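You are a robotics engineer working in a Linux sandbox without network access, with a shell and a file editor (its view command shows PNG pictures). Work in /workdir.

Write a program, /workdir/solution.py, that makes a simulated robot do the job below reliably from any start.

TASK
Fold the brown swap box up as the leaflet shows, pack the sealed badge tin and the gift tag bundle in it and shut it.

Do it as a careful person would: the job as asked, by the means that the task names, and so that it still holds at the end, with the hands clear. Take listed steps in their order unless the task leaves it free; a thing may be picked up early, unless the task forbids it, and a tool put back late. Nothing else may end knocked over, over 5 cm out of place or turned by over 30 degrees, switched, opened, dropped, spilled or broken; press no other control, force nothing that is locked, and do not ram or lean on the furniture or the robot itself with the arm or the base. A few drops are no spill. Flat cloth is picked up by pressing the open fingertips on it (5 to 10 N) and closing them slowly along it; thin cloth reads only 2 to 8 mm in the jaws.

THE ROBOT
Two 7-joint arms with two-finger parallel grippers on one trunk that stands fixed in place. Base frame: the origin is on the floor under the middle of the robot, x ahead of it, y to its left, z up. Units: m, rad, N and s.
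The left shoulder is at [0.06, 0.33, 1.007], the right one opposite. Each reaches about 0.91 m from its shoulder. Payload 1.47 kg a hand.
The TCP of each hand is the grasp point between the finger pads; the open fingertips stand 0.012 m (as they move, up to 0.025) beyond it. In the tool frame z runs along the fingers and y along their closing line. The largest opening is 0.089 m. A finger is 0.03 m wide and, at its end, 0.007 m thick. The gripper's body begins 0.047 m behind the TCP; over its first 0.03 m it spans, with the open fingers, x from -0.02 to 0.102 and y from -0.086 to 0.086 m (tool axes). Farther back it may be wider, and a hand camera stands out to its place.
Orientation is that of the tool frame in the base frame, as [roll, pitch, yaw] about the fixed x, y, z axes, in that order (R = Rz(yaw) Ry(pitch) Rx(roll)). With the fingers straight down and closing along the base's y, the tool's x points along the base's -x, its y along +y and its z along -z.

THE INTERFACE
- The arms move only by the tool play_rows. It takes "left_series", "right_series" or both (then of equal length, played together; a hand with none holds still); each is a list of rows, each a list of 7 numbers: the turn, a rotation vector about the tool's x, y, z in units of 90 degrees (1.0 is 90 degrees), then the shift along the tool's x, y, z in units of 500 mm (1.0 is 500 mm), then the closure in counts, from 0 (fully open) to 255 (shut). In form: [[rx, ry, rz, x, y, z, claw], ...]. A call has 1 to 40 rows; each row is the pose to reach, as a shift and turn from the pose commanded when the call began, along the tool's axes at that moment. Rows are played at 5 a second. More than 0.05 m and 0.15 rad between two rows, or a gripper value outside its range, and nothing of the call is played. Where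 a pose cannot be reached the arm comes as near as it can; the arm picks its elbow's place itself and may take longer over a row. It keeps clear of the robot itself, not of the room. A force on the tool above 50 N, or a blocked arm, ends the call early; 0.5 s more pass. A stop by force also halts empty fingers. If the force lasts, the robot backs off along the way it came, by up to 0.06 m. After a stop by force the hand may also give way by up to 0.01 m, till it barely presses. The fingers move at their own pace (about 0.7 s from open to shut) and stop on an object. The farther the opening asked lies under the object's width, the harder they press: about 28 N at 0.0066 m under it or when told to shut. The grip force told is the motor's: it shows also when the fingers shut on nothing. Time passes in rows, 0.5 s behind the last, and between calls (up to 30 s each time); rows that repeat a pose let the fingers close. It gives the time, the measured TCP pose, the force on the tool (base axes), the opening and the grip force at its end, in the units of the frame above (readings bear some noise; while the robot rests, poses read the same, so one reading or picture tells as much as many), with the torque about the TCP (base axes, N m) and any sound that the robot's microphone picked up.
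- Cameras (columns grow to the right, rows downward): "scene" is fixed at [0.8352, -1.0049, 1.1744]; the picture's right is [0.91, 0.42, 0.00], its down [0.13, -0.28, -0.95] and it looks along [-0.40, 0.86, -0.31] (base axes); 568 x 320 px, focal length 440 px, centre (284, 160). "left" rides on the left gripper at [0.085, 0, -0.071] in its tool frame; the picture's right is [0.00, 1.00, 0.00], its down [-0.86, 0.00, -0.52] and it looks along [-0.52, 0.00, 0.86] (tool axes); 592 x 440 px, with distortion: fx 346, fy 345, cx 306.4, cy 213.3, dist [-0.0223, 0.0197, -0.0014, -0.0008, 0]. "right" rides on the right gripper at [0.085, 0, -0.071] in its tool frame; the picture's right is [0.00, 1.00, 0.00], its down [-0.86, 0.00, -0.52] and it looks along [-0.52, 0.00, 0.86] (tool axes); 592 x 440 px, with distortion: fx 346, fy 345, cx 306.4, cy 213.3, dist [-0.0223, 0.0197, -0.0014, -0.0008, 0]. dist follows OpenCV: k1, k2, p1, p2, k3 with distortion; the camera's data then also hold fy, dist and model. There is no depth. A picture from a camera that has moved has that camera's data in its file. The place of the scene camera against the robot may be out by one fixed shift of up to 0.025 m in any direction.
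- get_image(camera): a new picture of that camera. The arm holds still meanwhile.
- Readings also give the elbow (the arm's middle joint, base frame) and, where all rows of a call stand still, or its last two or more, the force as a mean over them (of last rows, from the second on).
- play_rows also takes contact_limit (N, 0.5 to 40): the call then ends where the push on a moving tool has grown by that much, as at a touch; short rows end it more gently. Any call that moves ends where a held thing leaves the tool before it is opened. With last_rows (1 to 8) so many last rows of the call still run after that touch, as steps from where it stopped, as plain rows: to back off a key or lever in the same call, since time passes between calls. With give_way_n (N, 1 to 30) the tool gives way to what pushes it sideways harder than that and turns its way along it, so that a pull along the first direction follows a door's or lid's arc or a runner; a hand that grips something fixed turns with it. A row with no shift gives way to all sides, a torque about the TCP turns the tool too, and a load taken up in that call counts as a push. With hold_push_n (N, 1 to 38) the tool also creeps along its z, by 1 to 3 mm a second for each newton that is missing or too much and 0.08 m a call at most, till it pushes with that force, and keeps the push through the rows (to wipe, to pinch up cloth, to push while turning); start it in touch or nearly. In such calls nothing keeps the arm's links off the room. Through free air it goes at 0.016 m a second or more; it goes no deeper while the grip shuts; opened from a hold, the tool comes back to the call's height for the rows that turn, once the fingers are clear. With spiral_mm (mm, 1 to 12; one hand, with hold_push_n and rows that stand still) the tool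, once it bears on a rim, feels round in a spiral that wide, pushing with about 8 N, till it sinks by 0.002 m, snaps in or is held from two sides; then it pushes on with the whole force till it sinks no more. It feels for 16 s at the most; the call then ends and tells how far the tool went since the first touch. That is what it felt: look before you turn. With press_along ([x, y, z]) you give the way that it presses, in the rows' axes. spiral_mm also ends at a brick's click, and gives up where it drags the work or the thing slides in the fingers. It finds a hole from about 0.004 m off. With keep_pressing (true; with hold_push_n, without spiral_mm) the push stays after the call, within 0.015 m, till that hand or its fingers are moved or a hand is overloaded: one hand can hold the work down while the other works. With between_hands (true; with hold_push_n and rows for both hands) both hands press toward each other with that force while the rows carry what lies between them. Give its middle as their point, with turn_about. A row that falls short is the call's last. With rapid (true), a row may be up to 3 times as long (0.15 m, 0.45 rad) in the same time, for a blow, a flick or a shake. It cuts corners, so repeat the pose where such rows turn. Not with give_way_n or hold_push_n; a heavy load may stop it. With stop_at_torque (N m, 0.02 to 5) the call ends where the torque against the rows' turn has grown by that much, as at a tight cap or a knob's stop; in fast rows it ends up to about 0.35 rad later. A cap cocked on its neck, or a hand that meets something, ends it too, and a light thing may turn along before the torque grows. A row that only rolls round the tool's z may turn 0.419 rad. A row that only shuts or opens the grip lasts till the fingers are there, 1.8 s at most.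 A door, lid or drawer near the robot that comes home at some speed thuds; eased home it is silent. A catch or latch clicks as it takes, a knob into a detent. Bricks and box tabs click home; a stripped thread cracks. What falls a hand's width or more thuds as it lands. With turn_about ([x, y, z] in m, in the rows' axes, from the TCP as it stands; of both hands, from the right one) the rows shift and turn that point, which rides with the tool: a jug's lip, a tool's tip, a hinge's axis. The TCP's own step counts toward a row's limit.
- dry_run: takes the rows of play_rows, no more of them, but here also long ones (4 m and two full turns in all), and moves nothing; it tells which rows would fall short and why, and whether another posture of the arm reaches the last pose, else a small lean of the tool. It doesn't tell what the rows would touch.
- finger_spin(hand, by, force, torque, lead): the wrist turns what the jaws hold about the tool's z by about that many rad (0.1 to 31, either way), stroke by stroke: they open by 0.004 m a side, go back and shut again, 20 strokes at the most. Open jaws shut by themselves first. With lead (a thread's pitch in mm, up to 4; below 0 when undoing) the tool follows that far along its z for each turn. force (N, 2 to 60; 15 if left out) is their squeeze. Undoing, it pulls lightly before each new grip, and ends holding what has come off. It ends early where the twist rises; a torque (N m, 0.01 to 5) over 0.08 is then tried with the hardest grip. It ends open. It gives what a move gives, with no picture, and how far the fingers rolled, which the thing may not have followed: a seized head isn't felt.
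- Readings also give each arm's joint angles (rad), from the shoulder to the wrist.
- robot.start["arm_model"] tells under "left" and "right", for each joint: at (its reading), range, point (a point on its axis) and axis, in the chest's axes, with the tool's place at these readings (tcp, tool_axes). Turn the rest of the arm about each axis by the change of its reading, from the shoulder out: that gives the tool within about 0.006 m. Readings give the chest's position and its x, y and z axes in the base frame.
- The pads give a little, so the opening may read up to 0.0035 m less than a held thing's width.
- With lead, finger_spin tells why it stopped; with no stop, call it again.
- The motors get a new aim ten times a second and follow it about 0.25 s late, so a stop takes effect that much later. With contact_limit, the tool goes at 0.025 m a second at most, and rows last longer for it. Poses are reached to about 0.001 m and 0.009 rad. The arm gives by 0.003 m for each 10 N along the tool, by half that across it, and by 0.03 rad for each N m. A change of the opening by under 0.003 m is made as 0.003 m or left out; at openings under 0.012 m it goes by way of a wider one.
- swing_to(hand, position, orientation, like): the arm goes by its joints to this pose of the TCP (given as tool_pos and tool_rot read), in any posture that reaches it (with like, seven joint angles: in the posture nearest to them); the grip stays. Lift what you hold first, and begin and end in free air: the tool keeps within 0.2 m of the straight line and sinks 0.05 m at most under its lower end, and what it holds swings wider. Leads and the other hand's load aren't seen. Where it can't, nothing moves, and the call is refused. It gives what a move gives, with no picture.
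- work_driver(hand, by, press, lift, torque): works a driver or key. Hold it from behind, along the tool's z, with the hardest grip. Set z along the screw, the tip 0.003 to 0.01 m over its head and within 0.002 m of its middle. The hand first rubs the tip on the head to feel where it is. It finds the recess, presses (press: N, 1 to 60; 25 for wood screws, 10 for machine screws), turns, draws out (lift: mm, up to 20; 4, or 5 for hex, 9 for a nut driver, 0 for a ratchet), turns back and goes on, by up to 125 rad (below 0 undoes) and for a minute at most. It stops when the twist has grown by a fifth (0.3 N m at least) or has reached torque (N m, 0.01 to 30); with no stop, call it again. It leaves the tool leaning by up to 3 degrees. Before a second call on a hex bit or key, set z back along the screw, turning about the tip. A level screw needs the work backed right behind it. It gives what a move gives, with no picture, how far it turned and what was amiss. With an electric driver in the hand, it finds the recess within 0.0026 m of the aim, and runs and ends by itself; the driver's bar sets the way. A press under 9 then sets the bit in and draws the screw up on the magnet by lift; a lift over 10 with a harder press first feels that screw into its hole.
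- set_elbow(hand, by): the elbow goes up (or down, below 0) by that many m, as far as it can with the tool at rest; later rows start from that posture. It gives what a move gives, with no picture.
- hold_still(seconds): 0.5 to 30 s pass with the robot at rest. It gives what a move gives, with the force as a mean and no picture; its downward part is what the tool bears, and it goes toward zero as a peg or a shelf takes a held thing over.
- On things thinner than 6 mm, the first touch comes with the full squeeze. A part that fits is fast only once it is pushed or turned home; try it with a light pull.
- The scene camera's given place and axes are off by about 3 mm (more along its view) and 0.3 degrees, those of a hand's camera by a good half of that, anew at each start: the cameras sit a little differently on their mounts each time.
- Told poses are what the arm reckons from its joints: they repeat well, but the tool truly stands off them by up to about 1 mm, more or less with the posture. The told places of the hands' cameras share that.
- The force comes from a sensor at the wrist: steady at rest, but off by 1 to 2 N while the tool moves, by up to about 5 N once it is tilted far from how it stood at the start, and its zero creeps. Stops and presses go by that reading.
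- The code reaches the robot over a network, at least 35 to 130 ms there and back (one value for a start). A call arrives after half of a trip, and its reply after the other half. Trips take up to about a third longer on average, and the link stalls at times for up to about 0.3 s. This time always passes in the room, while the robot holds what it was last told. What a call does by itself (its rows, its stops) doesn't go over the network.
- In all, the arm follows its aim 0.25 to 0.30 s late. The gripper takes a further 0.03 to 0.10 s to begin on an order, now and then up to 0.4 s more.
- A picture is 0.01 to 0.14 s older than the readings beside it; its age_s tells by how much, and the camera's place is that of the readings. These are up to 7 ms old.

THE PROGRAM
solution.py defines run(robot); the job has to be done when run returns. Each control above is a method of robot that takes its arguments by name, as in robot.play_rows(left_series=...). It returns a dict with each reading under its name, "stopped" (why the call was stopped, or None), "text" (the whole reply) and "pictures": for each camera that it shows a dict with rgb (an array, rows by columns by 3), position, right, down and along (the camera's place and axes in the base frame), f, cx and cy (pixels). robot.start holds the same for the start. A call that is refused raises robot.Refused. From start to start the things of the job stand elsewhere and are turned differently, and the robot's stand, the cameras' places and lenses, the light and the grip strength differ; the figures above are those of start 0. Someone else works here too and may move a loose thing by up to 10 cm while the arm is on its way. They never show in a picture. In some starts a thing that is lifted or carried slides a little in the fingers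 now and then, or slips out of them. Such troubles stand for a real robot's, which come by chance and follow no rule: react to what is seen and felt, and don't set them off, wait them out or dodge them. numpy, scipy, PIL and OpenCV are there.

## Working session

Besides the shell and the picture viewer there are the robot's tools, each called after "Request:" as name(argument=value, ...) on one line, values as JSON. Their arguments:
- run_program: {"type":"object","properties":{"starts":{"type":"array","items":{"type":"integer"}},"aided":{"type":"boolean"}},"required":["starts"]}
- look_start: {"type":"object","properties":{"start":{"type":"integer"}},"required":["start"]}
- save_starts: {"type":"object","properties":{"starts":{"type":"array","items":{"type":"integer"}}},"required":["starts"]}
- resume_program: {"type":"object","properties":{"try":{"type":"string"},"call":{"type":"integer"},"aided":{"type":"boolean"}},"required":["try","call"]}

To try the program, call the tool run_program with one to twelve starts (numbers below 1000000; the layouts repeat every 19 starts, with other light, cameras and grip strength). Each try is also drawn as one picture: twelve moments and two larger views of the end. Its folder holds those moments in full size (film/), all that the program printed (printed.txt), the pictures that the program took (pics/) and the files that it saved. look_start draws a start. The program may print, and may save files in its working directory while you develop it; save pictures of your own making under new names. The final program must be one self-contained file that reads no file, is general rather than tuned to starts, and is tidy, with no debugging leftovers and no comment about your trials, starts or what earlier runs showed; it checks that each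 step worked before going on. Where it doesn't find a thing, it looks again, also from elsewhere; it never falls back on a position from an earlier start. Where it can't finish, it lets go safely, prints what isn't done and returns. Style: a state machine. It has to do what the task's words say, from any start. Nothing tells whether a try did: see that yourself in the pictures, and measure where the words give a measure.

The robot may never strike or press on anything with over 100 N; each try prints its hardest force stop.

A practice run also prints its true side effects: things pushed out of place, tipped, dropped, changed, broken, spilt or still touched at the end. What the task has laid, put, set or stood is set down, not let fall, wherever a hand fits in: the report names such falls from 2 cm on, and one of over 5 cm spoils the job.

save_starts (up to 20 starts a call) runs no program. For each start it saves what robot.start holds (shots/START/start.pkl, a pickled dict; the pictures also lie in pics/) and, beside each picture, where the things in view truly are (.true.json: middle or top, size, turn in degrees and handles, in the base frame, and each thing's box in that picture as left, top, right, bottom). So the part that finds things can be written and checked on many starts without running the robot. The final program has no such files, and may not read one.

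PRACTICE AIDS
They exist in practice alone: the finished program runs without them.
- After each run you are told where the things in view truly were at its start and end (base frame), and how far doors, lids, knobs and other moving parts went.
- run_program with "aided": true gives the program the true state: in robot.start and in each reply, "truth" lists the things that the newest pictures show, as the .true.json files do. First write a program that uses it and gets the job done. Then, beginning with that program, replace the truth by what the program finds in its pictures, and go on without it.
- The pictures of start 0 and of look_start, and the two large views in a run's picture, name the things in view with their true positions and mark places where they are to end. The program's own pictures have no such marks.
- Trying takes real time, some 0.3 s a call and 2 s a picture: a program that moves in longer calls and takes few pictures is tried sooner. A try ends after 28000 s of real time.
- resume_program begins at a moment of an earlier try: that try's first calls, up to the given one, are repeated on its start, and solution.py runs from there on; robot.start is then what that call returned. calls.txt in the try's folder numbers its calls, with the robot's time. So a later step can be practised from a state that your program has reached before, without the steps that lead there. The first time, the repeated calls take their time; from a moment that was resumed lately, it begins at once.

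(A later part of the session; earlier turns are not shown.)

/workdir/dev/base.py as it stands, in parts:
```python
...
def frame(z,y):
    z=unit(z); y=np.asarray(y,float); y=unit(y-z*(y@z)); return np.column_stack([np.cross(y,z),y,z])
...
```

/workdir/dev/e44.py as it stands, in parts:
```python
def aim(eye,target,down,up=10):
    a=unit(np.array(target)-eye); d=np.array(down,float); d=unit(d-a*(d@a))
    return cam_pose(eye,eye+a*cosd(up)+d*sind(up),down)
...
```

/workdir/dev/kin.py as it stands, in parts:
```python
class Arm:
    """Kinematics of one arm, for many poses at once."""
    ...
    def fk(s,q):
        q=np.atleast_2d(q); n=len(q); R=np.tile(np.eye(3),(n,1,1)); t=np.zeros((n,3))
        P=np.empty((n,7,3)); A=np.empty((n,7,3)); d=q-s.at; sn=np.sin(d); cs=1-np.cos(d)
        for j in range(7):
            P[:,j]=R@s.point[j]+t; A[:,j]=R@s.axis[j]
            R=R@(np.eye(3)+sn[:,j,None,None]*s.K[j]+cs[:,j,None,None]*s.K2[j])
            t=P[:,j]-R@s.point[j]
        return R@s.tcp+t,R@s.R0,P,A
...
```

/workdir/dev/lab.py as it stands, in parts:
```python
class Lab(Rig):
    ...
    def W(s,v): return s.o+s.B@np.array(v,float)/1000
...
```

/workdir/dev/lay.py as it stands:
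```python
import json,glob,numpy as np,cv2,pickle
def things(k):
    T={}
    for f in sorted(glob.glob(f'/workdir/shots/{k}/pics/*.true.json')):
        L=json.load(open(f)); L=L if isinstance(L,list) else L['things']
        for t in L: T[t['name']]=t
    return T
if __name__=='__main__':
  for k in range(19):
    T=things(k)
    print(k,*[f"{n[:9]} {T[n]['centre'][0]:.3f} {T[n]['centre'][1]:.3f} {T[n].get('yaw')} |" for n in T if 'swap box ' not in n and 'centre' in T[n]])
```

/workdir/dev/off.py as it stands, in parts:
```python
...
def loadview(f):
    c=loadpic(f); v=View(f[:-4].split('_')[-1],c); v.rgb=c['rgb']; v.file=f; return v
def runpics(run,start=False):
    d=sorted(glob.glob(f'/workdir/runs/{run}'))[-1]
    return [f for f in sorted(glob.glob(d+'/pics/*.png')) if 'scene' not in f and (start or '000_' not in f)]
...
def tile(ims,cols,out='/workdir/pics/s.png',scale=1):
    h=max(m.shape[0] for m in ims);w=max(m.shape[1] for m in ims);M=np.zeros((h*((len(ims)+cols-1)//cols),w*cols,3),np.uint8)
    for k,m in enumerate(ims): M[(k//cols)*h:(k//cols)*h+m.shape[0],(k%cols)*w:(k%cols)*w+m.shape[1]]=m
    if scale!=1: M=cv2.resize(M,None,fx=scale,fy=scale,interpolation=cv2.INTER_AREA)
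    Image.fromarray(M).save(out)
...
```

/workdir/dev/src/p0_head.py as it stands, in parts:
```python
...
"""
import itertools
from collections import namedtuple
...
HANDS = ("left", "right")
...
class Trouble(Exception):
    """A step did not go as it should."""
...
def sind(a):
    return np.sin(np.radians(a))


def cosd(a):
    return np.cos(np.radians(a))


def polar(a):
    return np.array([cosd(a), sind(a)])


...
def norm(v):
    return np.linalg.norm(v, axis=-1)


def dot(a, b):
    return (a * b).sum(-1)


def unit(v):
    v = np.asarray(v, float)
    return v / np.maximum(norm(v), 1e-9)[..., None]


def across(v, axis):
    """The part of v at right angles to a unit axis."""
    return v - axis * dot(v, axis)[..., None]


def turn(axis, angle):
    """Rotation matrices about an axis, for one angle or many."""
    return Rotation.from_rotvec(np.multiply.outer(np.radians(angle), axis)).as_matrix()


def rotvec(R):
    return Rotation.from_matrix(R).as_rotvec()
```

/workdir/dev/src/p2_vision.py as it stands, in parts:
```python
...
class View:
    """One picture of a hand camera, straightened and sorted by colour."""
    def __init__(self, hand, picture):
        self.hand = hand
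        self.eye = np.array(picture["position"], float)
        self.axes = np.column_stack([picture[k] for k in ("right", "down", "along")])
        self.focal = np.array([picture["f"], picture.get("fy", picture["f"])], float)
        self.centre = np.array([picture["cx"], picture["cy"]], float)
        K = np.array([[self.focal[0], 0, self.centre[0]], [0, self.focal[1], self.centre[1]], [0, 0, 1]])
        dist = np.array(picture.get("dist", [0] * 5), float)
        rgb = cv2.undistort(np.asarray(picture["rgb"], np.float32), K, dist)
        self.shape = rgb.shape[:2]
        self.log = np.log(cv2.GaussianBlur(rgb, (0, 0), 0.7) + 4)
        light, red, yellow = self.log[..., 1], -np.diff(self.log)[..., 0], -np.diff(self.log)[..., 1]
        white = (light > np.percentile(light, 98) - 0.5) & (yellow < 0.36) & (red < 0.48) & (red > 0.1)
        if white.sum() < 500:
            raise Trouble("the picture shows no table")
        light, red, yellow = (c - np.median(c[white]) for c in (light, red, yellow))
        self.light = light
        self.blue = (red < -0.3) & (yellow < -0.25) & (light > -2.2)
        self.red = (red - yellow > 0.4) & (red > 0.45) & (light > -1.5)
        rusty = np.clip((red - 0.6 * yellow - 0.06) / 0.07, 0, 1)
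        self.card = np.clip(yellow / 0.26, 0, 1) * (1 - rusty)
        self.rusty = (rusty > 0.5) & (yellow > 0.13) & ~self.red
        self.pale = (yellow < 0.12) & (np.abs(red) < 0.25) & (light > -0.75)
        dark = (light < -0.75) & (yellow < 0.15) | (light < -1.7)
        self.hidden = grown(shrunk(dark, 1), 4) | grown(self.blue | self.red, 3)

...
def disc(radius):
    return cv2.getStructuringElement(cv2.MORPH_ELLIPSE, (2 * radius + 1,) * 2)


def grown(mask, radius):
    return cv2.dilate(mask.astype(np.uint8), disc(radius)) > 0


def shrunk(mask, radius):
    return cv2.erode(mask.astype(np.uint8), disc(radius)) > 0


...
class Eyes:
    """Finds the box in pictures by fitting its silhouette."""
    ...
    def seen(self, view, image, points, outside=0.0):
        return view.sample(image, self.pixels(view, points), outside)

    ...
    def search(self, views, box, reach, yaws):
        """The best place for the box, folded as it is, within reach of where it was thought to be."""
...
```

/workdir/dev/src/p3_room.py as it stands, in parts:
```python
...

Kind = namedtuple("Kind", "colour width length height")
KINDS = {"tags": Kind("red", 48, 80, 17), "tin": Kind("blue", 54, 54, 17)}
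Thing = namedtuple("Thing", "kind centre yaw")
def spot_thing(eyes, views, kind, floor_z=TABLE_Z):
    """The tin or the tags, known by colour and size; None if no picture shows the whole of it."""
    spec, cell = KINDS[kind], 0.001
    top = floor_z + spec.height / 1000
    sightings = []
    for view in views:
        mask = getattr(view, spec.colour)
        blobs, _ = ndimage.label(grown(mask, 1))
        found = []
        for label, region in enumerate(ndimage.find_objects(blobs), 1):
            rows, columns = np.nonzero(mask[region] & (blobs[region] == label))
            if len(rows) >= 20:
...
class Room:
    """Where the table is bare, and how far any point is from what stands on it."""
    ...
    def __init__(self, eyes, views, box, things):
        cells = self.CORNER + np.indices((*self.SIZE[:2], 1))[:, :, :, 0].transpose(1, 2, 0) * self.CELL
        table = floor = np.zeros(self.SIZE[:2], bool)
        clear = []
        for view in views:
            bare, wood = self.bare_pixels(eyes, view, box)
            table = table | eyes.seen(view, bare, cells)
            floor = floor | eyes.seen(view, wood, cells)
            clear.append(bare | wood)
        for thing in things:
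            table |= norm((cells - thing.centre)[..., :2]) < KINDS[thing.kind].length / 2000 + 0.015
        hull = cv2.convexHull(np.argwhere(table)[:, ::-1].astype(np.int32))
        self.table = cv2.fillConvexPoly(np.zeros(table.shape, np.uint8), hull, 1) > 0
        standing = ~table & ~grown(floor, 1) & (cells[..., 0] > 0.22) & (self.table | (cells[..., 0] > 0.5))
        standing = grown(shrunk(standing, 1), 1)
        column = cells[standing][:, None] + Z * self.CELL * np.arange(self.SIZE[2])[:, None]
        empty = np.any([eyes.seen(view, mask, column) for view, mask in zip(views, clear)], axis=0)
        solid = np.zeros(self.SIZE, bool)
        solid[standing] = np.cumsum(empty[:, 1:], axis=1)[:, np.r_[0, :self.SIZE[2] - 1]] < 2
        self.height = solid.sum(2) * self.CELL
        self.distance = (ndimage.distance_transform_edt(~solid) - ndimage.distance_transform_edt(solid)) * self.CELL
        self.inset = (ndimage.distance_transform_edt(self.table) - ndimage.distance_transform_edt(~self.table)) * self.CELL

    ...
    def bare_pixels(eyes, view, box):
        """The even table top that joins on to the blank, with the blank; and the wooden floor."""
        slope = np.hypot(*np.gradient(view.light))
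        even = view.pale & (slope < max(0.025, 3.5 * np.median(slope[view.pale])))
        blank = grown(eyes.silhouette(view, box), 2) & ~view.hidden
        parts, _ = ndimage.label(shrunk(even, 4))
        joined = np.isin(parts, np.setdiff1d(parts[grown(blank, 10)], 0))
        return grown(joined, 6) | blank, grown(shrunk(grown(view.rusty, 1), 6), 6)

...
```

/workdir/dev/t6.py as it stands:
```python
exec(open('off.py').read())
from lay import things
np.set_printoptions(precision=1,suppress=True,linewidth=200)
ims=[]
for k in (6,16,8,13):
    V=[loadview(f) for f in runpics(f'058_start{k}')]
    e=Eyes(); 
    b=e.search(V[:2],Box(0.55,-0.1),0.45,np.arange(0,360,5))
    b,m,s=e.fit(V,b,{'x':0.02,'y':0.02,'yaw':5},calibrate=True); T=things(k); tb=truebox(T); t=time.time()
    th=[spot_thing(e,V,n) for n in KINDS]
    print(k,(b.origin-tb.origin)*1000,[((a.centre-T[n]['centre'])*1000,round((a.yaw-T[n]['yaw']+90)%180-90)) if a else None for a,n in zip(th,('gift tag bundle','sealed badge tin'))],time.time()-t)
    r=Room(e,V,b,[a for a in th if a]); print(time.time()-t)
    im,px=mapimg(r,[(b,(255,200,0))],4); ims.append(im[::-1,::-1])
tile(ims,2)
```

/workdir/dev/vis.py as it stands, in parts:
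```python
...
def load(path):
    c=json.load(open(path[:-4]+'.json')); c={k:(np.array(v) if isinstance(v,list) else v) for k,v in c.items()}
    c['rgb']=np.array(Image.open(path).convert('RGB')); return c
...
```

View /workdir/pics/s.png

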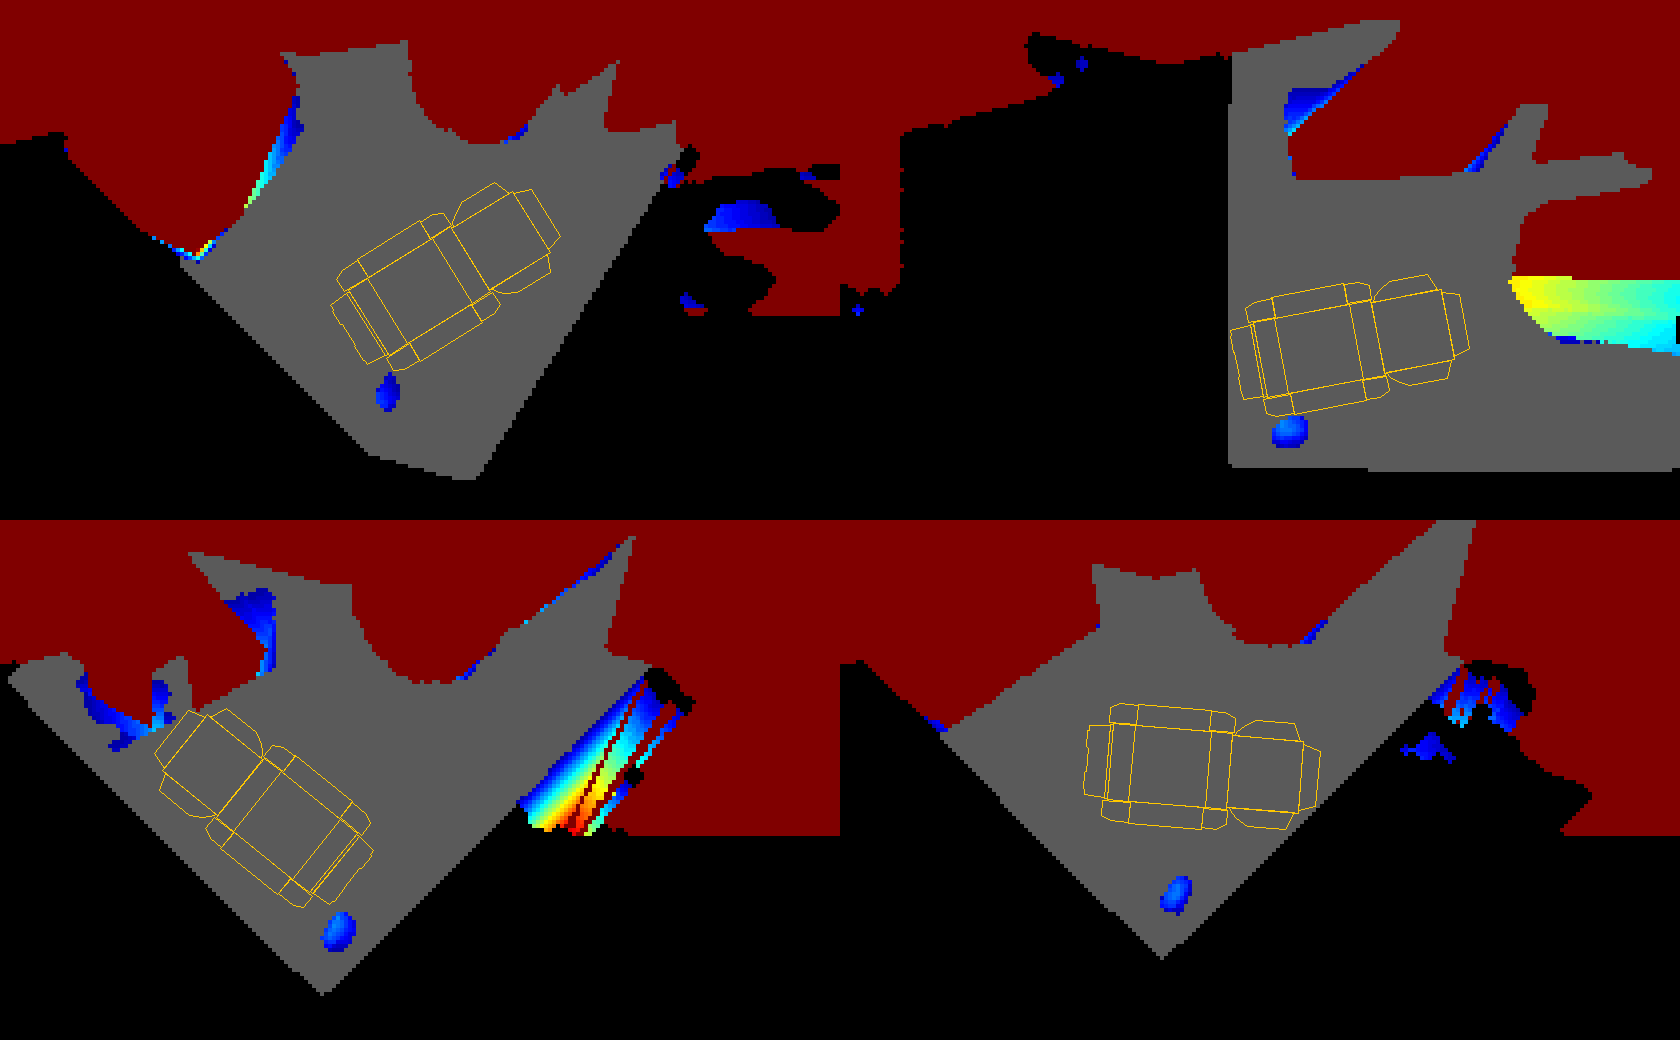

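```bash
cd /workdir/dev; cat > t7.py <<'E'
exec(open('off.py').read())
k=sys.argv[1]
V=[loadview(f) for f in runpics(k)]
e=Eyes(); b=e.search(V[:2],Box(0.55,-0.1),0.45,np.arange(0,360,5)); b,m,s=e.fit(V,b,{'x':0.02,'y':0.02,'yaw':5},calibrate=True)
ims=[]
for v in V:
    a,w=Room.bare_pixels(e,v,b); im=np.clip(np.exp(v.log)*1.2,0,255); im[a]*=[0.6,1,0.6]; im[w]=im[w]*0.7+[0,0,70]; ims.append(im.astype(np.uint8))
tile(ims,4,scale=0.75)
E
python3 t7.py 058_start8
```

```text
(no output)
```

View /workdir/pics/s.png

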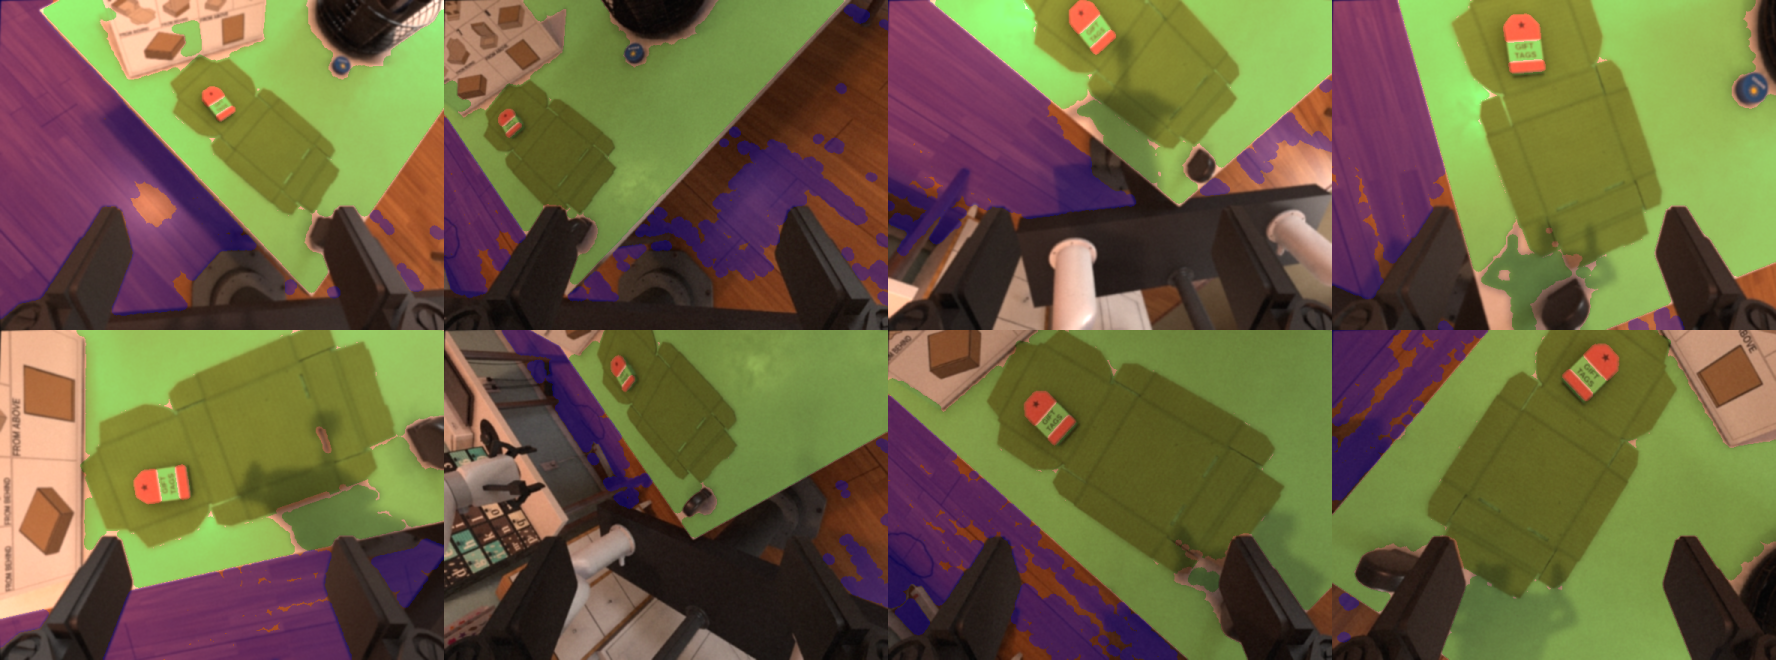

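```bash
cd /workdir/dev; python3 - <<'E'
s=open('src/p2_vision.py').read()
s=s.replace("rusty = np.clip((red - 0.6 * yellow - 0.06) / 0.07, 0, 1)","rusty = np.clip((red - 0.3 * yellow - 0.145) / 0.06, 0, 1)")
open('src/p2_vision.py','w').write(s)
s=open('src/p3_room.py').read()
s=s.replace('''        parts, _ = ndimage.label(shrunk(even, 4))
        joined = np.isin(parts, np.setdiff1d(parts[grown(blank, 10)], 0))
        return grown(joined, 6) | blank,''','''        parts, _ = ndimage.label(shrunk(even, 5))
        contact = np.bincount(parts[grown(blank, 12)], minlength=1)
        joined = np.isin(parts, np.nonzero(contact[1:] > 0.15 * contact[1:].sum())[0] + 1)
        return grown(joined, 7) | blank,''')
s=s.replace("max(0.025, 3.5 * np.median","max(0.018, 3.5 * np.median")
s=s.replace("table = table | eyes.seen(view, bare, cells)","table = table | eyes.seen(view, bare, cells) & ahead")
s=s.replace("        clear = []\n","        ahead = cells[..., 0] > 0.2\n        clear = []\n").replace("(cells[..., 0] > 0.22) & (self.table","ahead & (self.table")
s=s.replace('''        solid = np.zeros(self.SIZE, bool)
        solid[standing] = np.cumsum(empty[:, 1:], axis=1)[:, np.r_[0, :self.SIZE[2] - 1]] < 2
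        self.height = solid.sum(2) * self.CELL
''','''        layers = np.zeros(table.shape)
        layers[standing] = (np.cumsum(empty, axis=1) < 2).sum(1)
        layers = ndimage.grey_closing(layers, footprint=disc(5))
        solid = np.arange(self.SIZE[2]) < layers[..., None]
        self.height = layers * self.CELL
''')
s=s.replace('''Kind = namedtuple("Kind", "colour width length height")
KINDS = {"tags": Kind("red", 48, 80, 17), "tin": Kind("blue", 54, 54, 17)}''','''Kind = namedtuple("Kind", "colour colour_height width length height")
KINDS = {"tags": Kind("red", 16, 48, 80, 17), "tin": Kind("blue", 9, 54, 54, 17)}''').replace("top = floor_z + spec.height / 1000","top = floor_z + spec.colour_height / 1000")
open('src/p3_room.py','w').write(s)
E
python3 t6.py; cat ../runs/0[0-5]*/printed.txt | grep '!!' | sed 's/[0-9.]\+/N/g' | cut -c1-260 | sort | uniq -c | sort -rn | head -14; grep -h -i "refused" ../runs/0*/printed.txt | cut -c1-300 | sort | uniq | head -5; sed -n 1,6p ../runs/057_start10/calls.txt | cut -c1-200
```

```text
6 [-0.4  0.   0. ] [(array([0.2, 0. , 8. ]), 0), (array([3.6, 1.9, 1. ]), -5)] 0.019475936889648438
0.5242934226989746
16 [-0.9  0.4  0. ] [(array([-0.8,  0.1,  8. ]), 1), (array([ 2.3, -2.9,  1. ]), 87)] 0.01941370964050293
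0.47052621841430664
8 [-0.5  0.7  0. ] [(array([0.3, 1.8, 5. ]), 0), (array([ 5.4, -3.6,  1. ]), -54)] 0.020093679428100586
0.48981499671936035
13 [ 1.  -0.7  0. ] [(array([ 1.2, -1.1,  8. ]), 0), (array([2.8, 4.3, 1. ]), 37)] 0.02139902114868164
0.4212183952331543
     10   !! stopped in row N (left hand): the force on the tool changed by as much as was asked; the commanded pose now lies on the row's line, as far along as the tool got []
      6   !! stopped in row N (right hand): the held thing left the tool; the commanded  []
      6   !! stopped in row N (right hand): the held thing left the tool;
      5   !! stopped in row N (right hand): the force on the tool changed by as much as was asked; the commanded pose now lies on the row's line, as far along as the tool got []
      5   !!  left hand out of reach, approached as far as the arm can: row N (row N: the arm would meet the other arm; short by N m and N rad)
      2   !! stopped in row N (right hand): the held thing left the tool
      2   !! stopped in row N (left hand): the held thing left the tool; 
      2   !!  left hand out of reach, approached as far as the arm can: row N (row N: joint N at its end (N is at the shoulder); short by N m and N rad)
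      1   !! stopped in row N (right hand): the force on the tool passed its limit at N []
      1   !! stopped in row N (left hand): the held thing left the tool; the commanded p []
      1   !! stopped in row N (left hand): the arm was blocked (forearm o
      1   !! stopped in row N (left hand): the arm was blocked (forearm 
      1   !!  ['right hand out of reach, approached as far as the arm can: row N (row N: the arm is stretched; short by N m and N rad)']
Refused: it found no way there; nothing moved
['Refused', '_answer', '_n', 'start']
1 0.1 s get_image
2 0.9 s play_rows
3 2.9 s swing_to
4 6.0 s swing_to
5 7.2 s play_rows
6 8.8 s play_rows
```

View /workdir/pics/s.png

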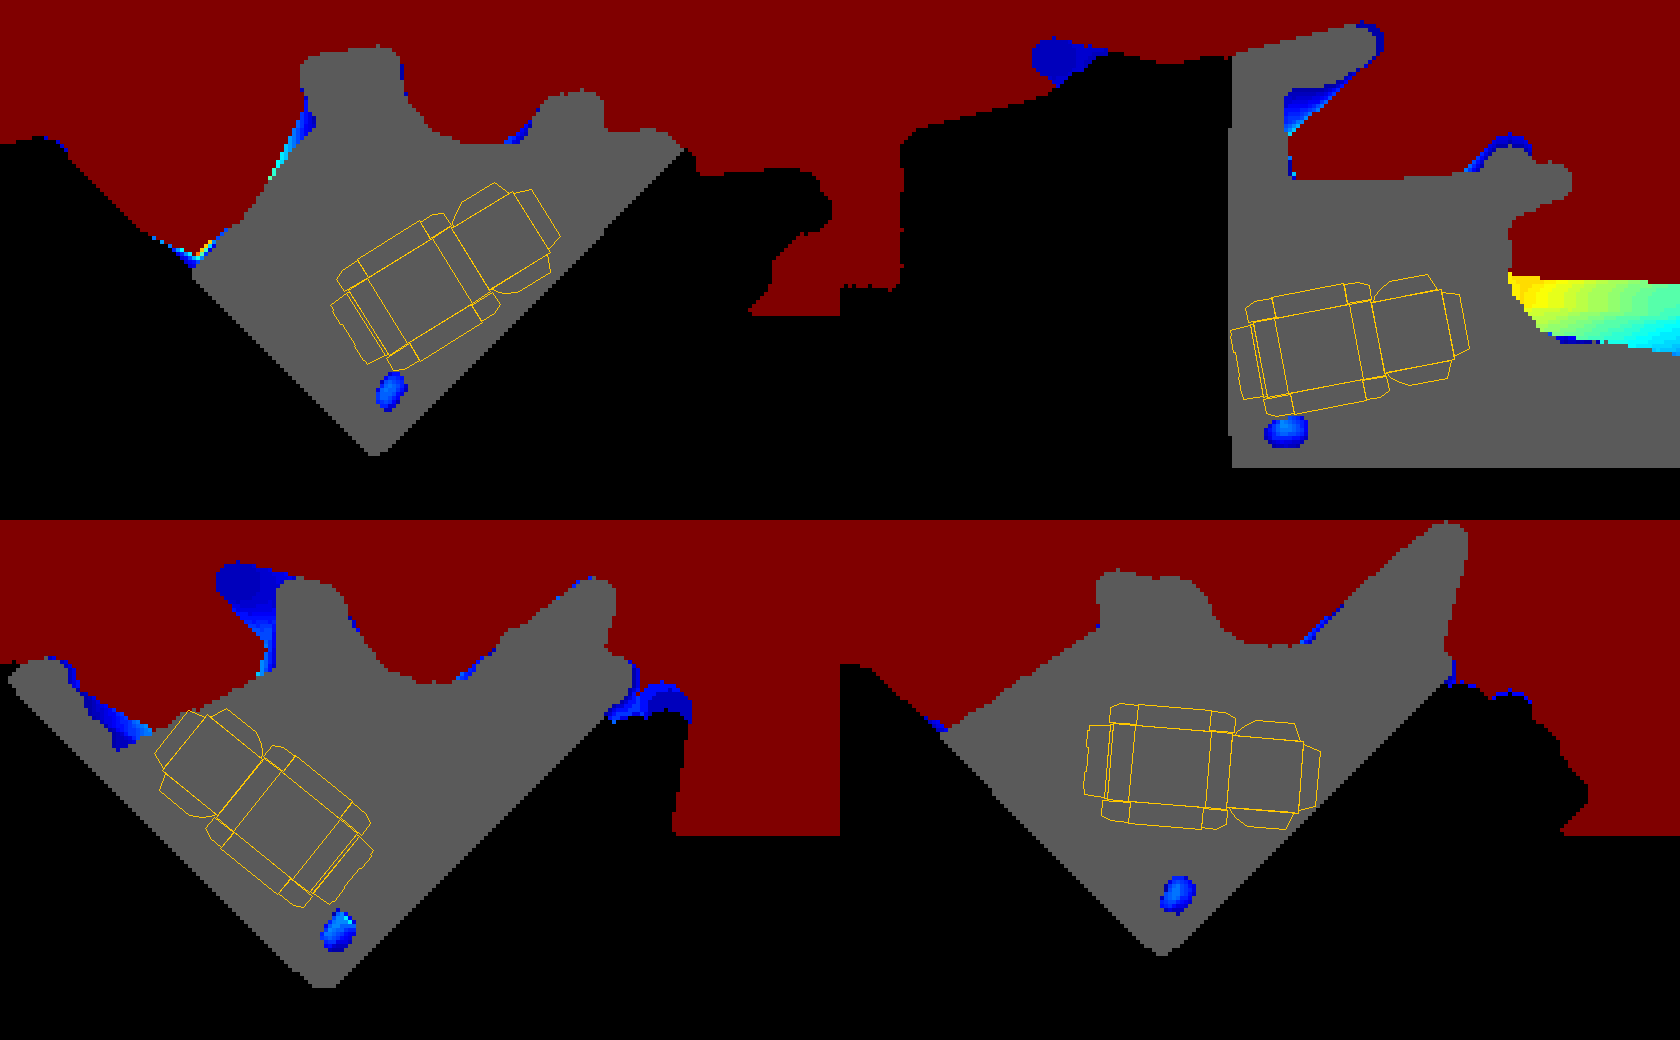

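```bash
cd /workdir/dev; sed -i 's/Kind("blue", 9,/Kind("blue", 13,/' src/p3_room.py
cat > src/p4_arm.py <<'E'


# ---------------------------------------------------------------- the arms

Pose = namedtuple("Pose", "p R width")
SHOULDER = {"left": np.array([0.06, 0.33, 1.007]), "right": np.array([0.06, -0.33, 1.007])}
UPPER_ARM, FOREARM, WRIST_OFFSET, HAND_LENGTH = 0.2977, 0.3512, 0.076, 0.247
OPEN = 88.7


def other(hand):
    return HANDS[hand == "left"]


def tip_length(width):
    """How far the fingertips stand beyond the TCP, in m."""
    return np.sqrt(0.055 ** 2 - (0.035465 - (OPEN - width) / 2000) ** 2) - 0.030039


def lean(toward, angle):
    """The direction of the fingers when the wrist leans that way from upright."""
    return -Z * cosd(angle) - toward * sind(angle)


def hand_at(tip, fingers, closing, camera, width=0.0, pad=0):
    """The pose with the fingertips' middle at tip, or one pad's tip (-1 or 1 along closing)."""
    z = unit(fingers)
    y = unit(across(closing, z))
    R = np.column_stack([np.cross(y, z), y, z])
    p = (np.asarray(tip) - y * pad * width / 2) / 1000 - z * tip_length(width)
    return Pose(p, R if R[:, 0] @ camera >= 0 else R * [-1, -1, 1], width)


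def camera_at(eye, target, down):
    """The pose from which the hand's camera shows target clear of the fingers."""
    sight = unit(target - eye)
    down = unit(across(down, sight))
    R = np.column_stack([np.cross(down, sight), down, sight]) @ turn(X, -9)
    R = R @ np.array([[0, 1, 0], [-0.8552, 0, -0.5182], [-0.5182, 0, 0.8552]])
    return Pose(eye / 1000 - R @ [0.085, 0, -0.071], R, OPEN)


def shifted(pose, by):
    return pose._replace(p=pose.p + np.asarray(by) / 1000)


def in_base(frame, pose):
    return Pose(frame.origin + frame.axes @ pose.p, frame.axes @ pose.R, pose.width)


def posture(hand, p, R):
    """Elbow-up joint angles (degrees) for many poses, with the wrist's and the elbow's places."""
    z = R[..., 2]
    root = p - HAND_LENGTH * z - SHOULDER[hand]
    forearm = unit(root - 0.25 * Z)
    for _ in range(4):
        out = unit(across(forearm, z))
        wrist = root - WRIST_OFFSET * out
        ahead = unit(wrist * [1, 1, 0])
        span = norm(wrist)
        pitch = np.degrees(np.arctan2(norm(wrist[..., :2]), wrist[..., 2]))
        upper, lower = (np.degrees(np.arccos(np.clip((a * a + span ** 2 - b * b) / (2 * a * span), -1, 1)))
                        for a, b in ((UPPER_ARM, FOREARM), (FOREARM, UPPER_ARM)))
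        slope = (pitch + lower + 12.75)[..., None]
        forearm = ahead * sind(slope) + Z * cosd(slope)

    def angle(a, b, about):
        return np.degrees(np.arctan2(dot(np.cross(a, b), about), dot(a, b)))

    bend = unit(np.cross(forearm, z))
    joints = np.stack([angle(ahead, X, Z), pitch - upper - 10.16, 0 * span, upper + lower + 22.91,
                       angle(bend, np.cross(Z, ahead), forearm), angle(forearm, z, bend),
                       angle(R[..., 0], out, z)], -1)
    rise = (pitch - upper)[..., None]
    elbow = UPPER_ARM * (ahead * sind(rise) + Z * cosd(rise))
    return joints, wrist + SHOULDER[hand], elbow + SHOULDER[hand]


BALL_RADII = np.array([14, 14, 16, 16, 18, 18, 28, 28, 40, 40, 44, 48, 24, 20, 60, 55, 65]) / 1000
FINGER_BALLS = 6


def balls(p, R, width, wrist, elbow):
    """Centres of the balls that stand for fingers, gripper, camera and forearm."""
    local = []
    for w in width:
        tip = tip_length(w) * 1000
        pairs = [(w / 2 + 6, tip - 10), (w / 2 + 8, tip - 35), (36 + 0.37 * w, tip - 66), (26, -70), (18, -115)]
        local.append([(0, s * y, z) for y, z in pairs for s in (-1, 1)]
                     + [(0, 0, -165), (0, 0, -225), (92, 0, -83), (55, 0, -110)])
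    gripper = p[..., None, :] + np.array(local) / 1000 @ np.swapaxes(R, -1, -2)
    return np.concatenate([gripper, np.stack([wrist, (wrist + elbow) / 2, elbow], -2)], -2)


class Rig:
    """Moves the hands through poses of the base frame and keeps their last readings."""

    def __init__(self, robot):
        self.robot = robot
        self.reply = robot.start
        self.clicks = 0
        self.aim = {hand: self.pose(hand) for hand in HANDS}

    def pose(self, hand):
        R = Rotation.from_euler("xyz", self.reply[hand + "_tool_rot"]).as_matrix()
        return Pose(np.array(self.reply[hand + "_tool_pos"]), R, self.reply[hand + "_width"] * 1000)

    def force(self, hand):
        return np.array(self.reply[hand + "_wrist_force"])

    def sync(self, hand):
        self.aim[hand] = self.pose(hand)._replace(width=self.aim[hand].width)

    def call(self, control, **arguments):
        try:
            reply = getattr(self.robot, control)(**arguments)
        except self.robot.Refused as refusal:
            raise Trouble(f"{control} was refused: {refusal}") from None
        self.clicks += sum(line.count("click") for line in reply["text"].splitlines() if "heard" in line)
        return reply

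    def view(self, hand):
        return View(hand, self.call("get_image", camera=hand)["pictures"][hand])

    def swing(self, hand, pose):
        self.reply = self.call("swing_to", hand=hand, position=pose.p.tolist(),
                               orientation=Rotation.from_matrix(pose.R).as_euler("xyz").tolist(),
                               like=np.radians(posture(hand, pose.p, pose.R)[0]).tolist())
        self.sync(hand)
        if self.reply["stopped"]:
            raise Trouble(self.reply["stopped"])

    def rows(self, paths, step, spin):
        """Paths of equal length cut into rows of at most step mm and spin degrees."""
        rows, last = [], {hand: self.aim[hand] for hand in paths}
        for poses in zip(*paths.values()):
            goal = dict(zip(paths, poses))
            twist = {h: rotvec(last[h].R.T @ goal[h].R) for h in paths}
            size = max(max(norm(goal[h].p - last[h].p) * 1000 / step, np.degrees(norm(twist[h])) / spin) for h in paths)
            count = max(1, int(np.ceil(size - 1e-6)))
            for t in np.arange(1, count + 1) / count:
                rows.append({h: Pose(a.p + (goal[h].p - a.p) * t, a.R @ Rotation.from_rotvec(twist[h] * t).as_matrix(),
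                                     a.width + (goal[h].width - a.width) * t) for h, a in last.items()})
            last = goal
        return rows

    def series(self, hand, rows):
        p, R, _ = self.aim[hand]
        return [[*(rotvec(R.T @ row[hand].R) / (np.pi / 2)).tolist(), *((row[hand].p - p) @ R / 0.5).tolist(),
                 float(np.clip(255 * (1 - row[hand].width / OPEN), 0, 255))] for row in rows]

    def play(self, paths, step=30, spin=7.5, carrying=False, along=None, **options):
        """Play paths, by hand. Returns True if a touch that was asked for ended them."""
        rows, slips = self.rows(paths, step, spin), 0
        while rows:
            if along is not None:
                options["press_along"] = (along @ self.aim[next(iter(paths))].R).tolist()
            self.reply = self.call("play_rows", **{h + "_series": self.series(h, rows[:40]) for h in paths}, **options)
            stopped = self.reply["stopped"] or ""
            short = [line for line in self.reply["text"].splitlines() if "out of reach" in line]
            row = re.search(r"in row (\d+)", stopped)
            done = min(int(row[1]) if row else 40, 40, len(rows))
            self.aim.update(rows[done - 1])
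            if stopped or short:
                for hand in paths:
                    self.sync(hand)
            if "as much as was asked" in stopped and not short:
                return True
            if "left the tool" in stopped and not carrying and slips < 4:
                slips += 1
                rows = self.rows({h: [r[h] for r in rows[done - 1:]] for h in paths}, step * 1.01, spin * 1.01)
            elif stopped or short:
                raise Trouble(stopped or short[0])
            else:
                rows = rows[done:]
        return False

    def go(self, hand, *poses, **options):
        return self.play({hand: poses}, **options)

    def grip(self, hand, width, **options):
        self.go(hand, self.aim[hand]._replace(width=width), **options)
        return self.pose(hand).width

    def push(self, hand, force, along, poses, **options):
        """Follow poses while pushing with a steady force."""
        self.go(hand, *poses, hold_push_n=force, along=along, **options)
        self.sync(hand)

    def press(self, hand, force, rows=8, along=-Z, **options):
        self.push(hand, force, along, [self.aim[hand]] * rows, **options)

    def unload(self, hand, by):
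        """Back off from a push; only in free air does the hand stand where it was told."""
        self.sync(hand)
        self.go(hand, shifted(self.aim[hand], by))
        self.sync(hand)
E
sed -i 's/^import itertools/import itertools\nimport re/' src/p0_head.py
cat > t8.py <<'E'
exec(open('off.py').read()); Rot=Rotation; exec(open('kin.py').read())
np.set_printoptions(precision=3,suppress=True,linewidth=200)
st=pickle.load(open('/workdir/shots/10/start.pkl','rb')); rng=np.random.default_rng(0)
for h in HANDS:
    a=Arm(st,h); P=[hand_at([rng.uniform(350,650),rng.uniform(-200,200),rng.uniform(740,1000)],lean(np.r_[polar(rng.uniform(0,360)),0],rng.uniform(0,60)),np.r_[polar(rng.uniform(0,360)),0],rng.normal(size=3)) for _ in range(2000)]
    p=np.array([x.p for x in P]);R=np.array([x.R for x in P]); q,W,E=posture(h,p,R); ok=(norm(W-SHOULDER[h])<0.64)
    pc,Rc,J,_=a.fk(np.radians(q)); e=norm(pc-p); er=np.degrees(norm(rotvec(R@Rc.transpose(0,2,1))))
    for m in (ok,ok&(q[:,5]>25)): print(h,m.mean(),np.percentile(e[m],[50,90,99]),np.percentile(er[m],[50,90,99]),np.percentile(norm(J[m,4]-W[m]),[50,99]),np.percentile(norm(J[m,3]-E[m]),[50,99]))
c=camera_at(np.array([0,0,500.]),np.zeros(3),-X); print(c, tip_length(0),tip_length(OPEN))
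E
python3 t8.py
```

```text
left 0.813 [0.    0.003 0.128] [  0.05    2.294 115.268] [0. 0.] [0. 0.]
left 0.715 [0.    0.001 0.003] [0.037 0.521 2.53 ] [0. 0.] [0. 0.]
right 0.7945 [0.607 0.943 1.044] [ 97.745 161.964 178.381] [0.526 0.992] [0.167 0.428]
right 0.7 [0.6   0.939 1.041] [ 97.549 161.671 178.244] [0.535 0.997] [0.17  0.432]
Pose(p=array([-0.052,  0.   ,  0.402]), R=array([[ 0.926,  0.   ,  0.378],
       [ 0.   , -1.   ,  0.   ],
       [ 0.378,  0.   , -0.926]]), width=88.7) 0.024238589988871097 0.011999479694203976
```

```bash
cd /workdir/dev; python3 - <<'E'
s=open('src/p4_arm.py').read()
s=s.replace('''    rise = (pitch''','''    joints[..., ::2] *= np.sign(SHOULDER[hand][1])
    rise = (pitch''')
open('src/p4_arm.py','w').write(s)
E
python3 t8.py | head -4
```

```text
left 0.813 [0.    0.003 0.128] [  0.05    2.294 115.268] [0. 0.] [0. 0.]
left 0.715 [0.    0.001 0.003] [0.037 0.521 2.53 ] [0. 0.] [0. 0.]
right 0.7945 [0.    0.003 0.121] [  0.052   1.886 106.097] [0. 0.] [0. 0.]
right 0.7 [0.    0.001 0.003] [0.04  0.448 2.323] [0. 0.] [0. 0.]
```

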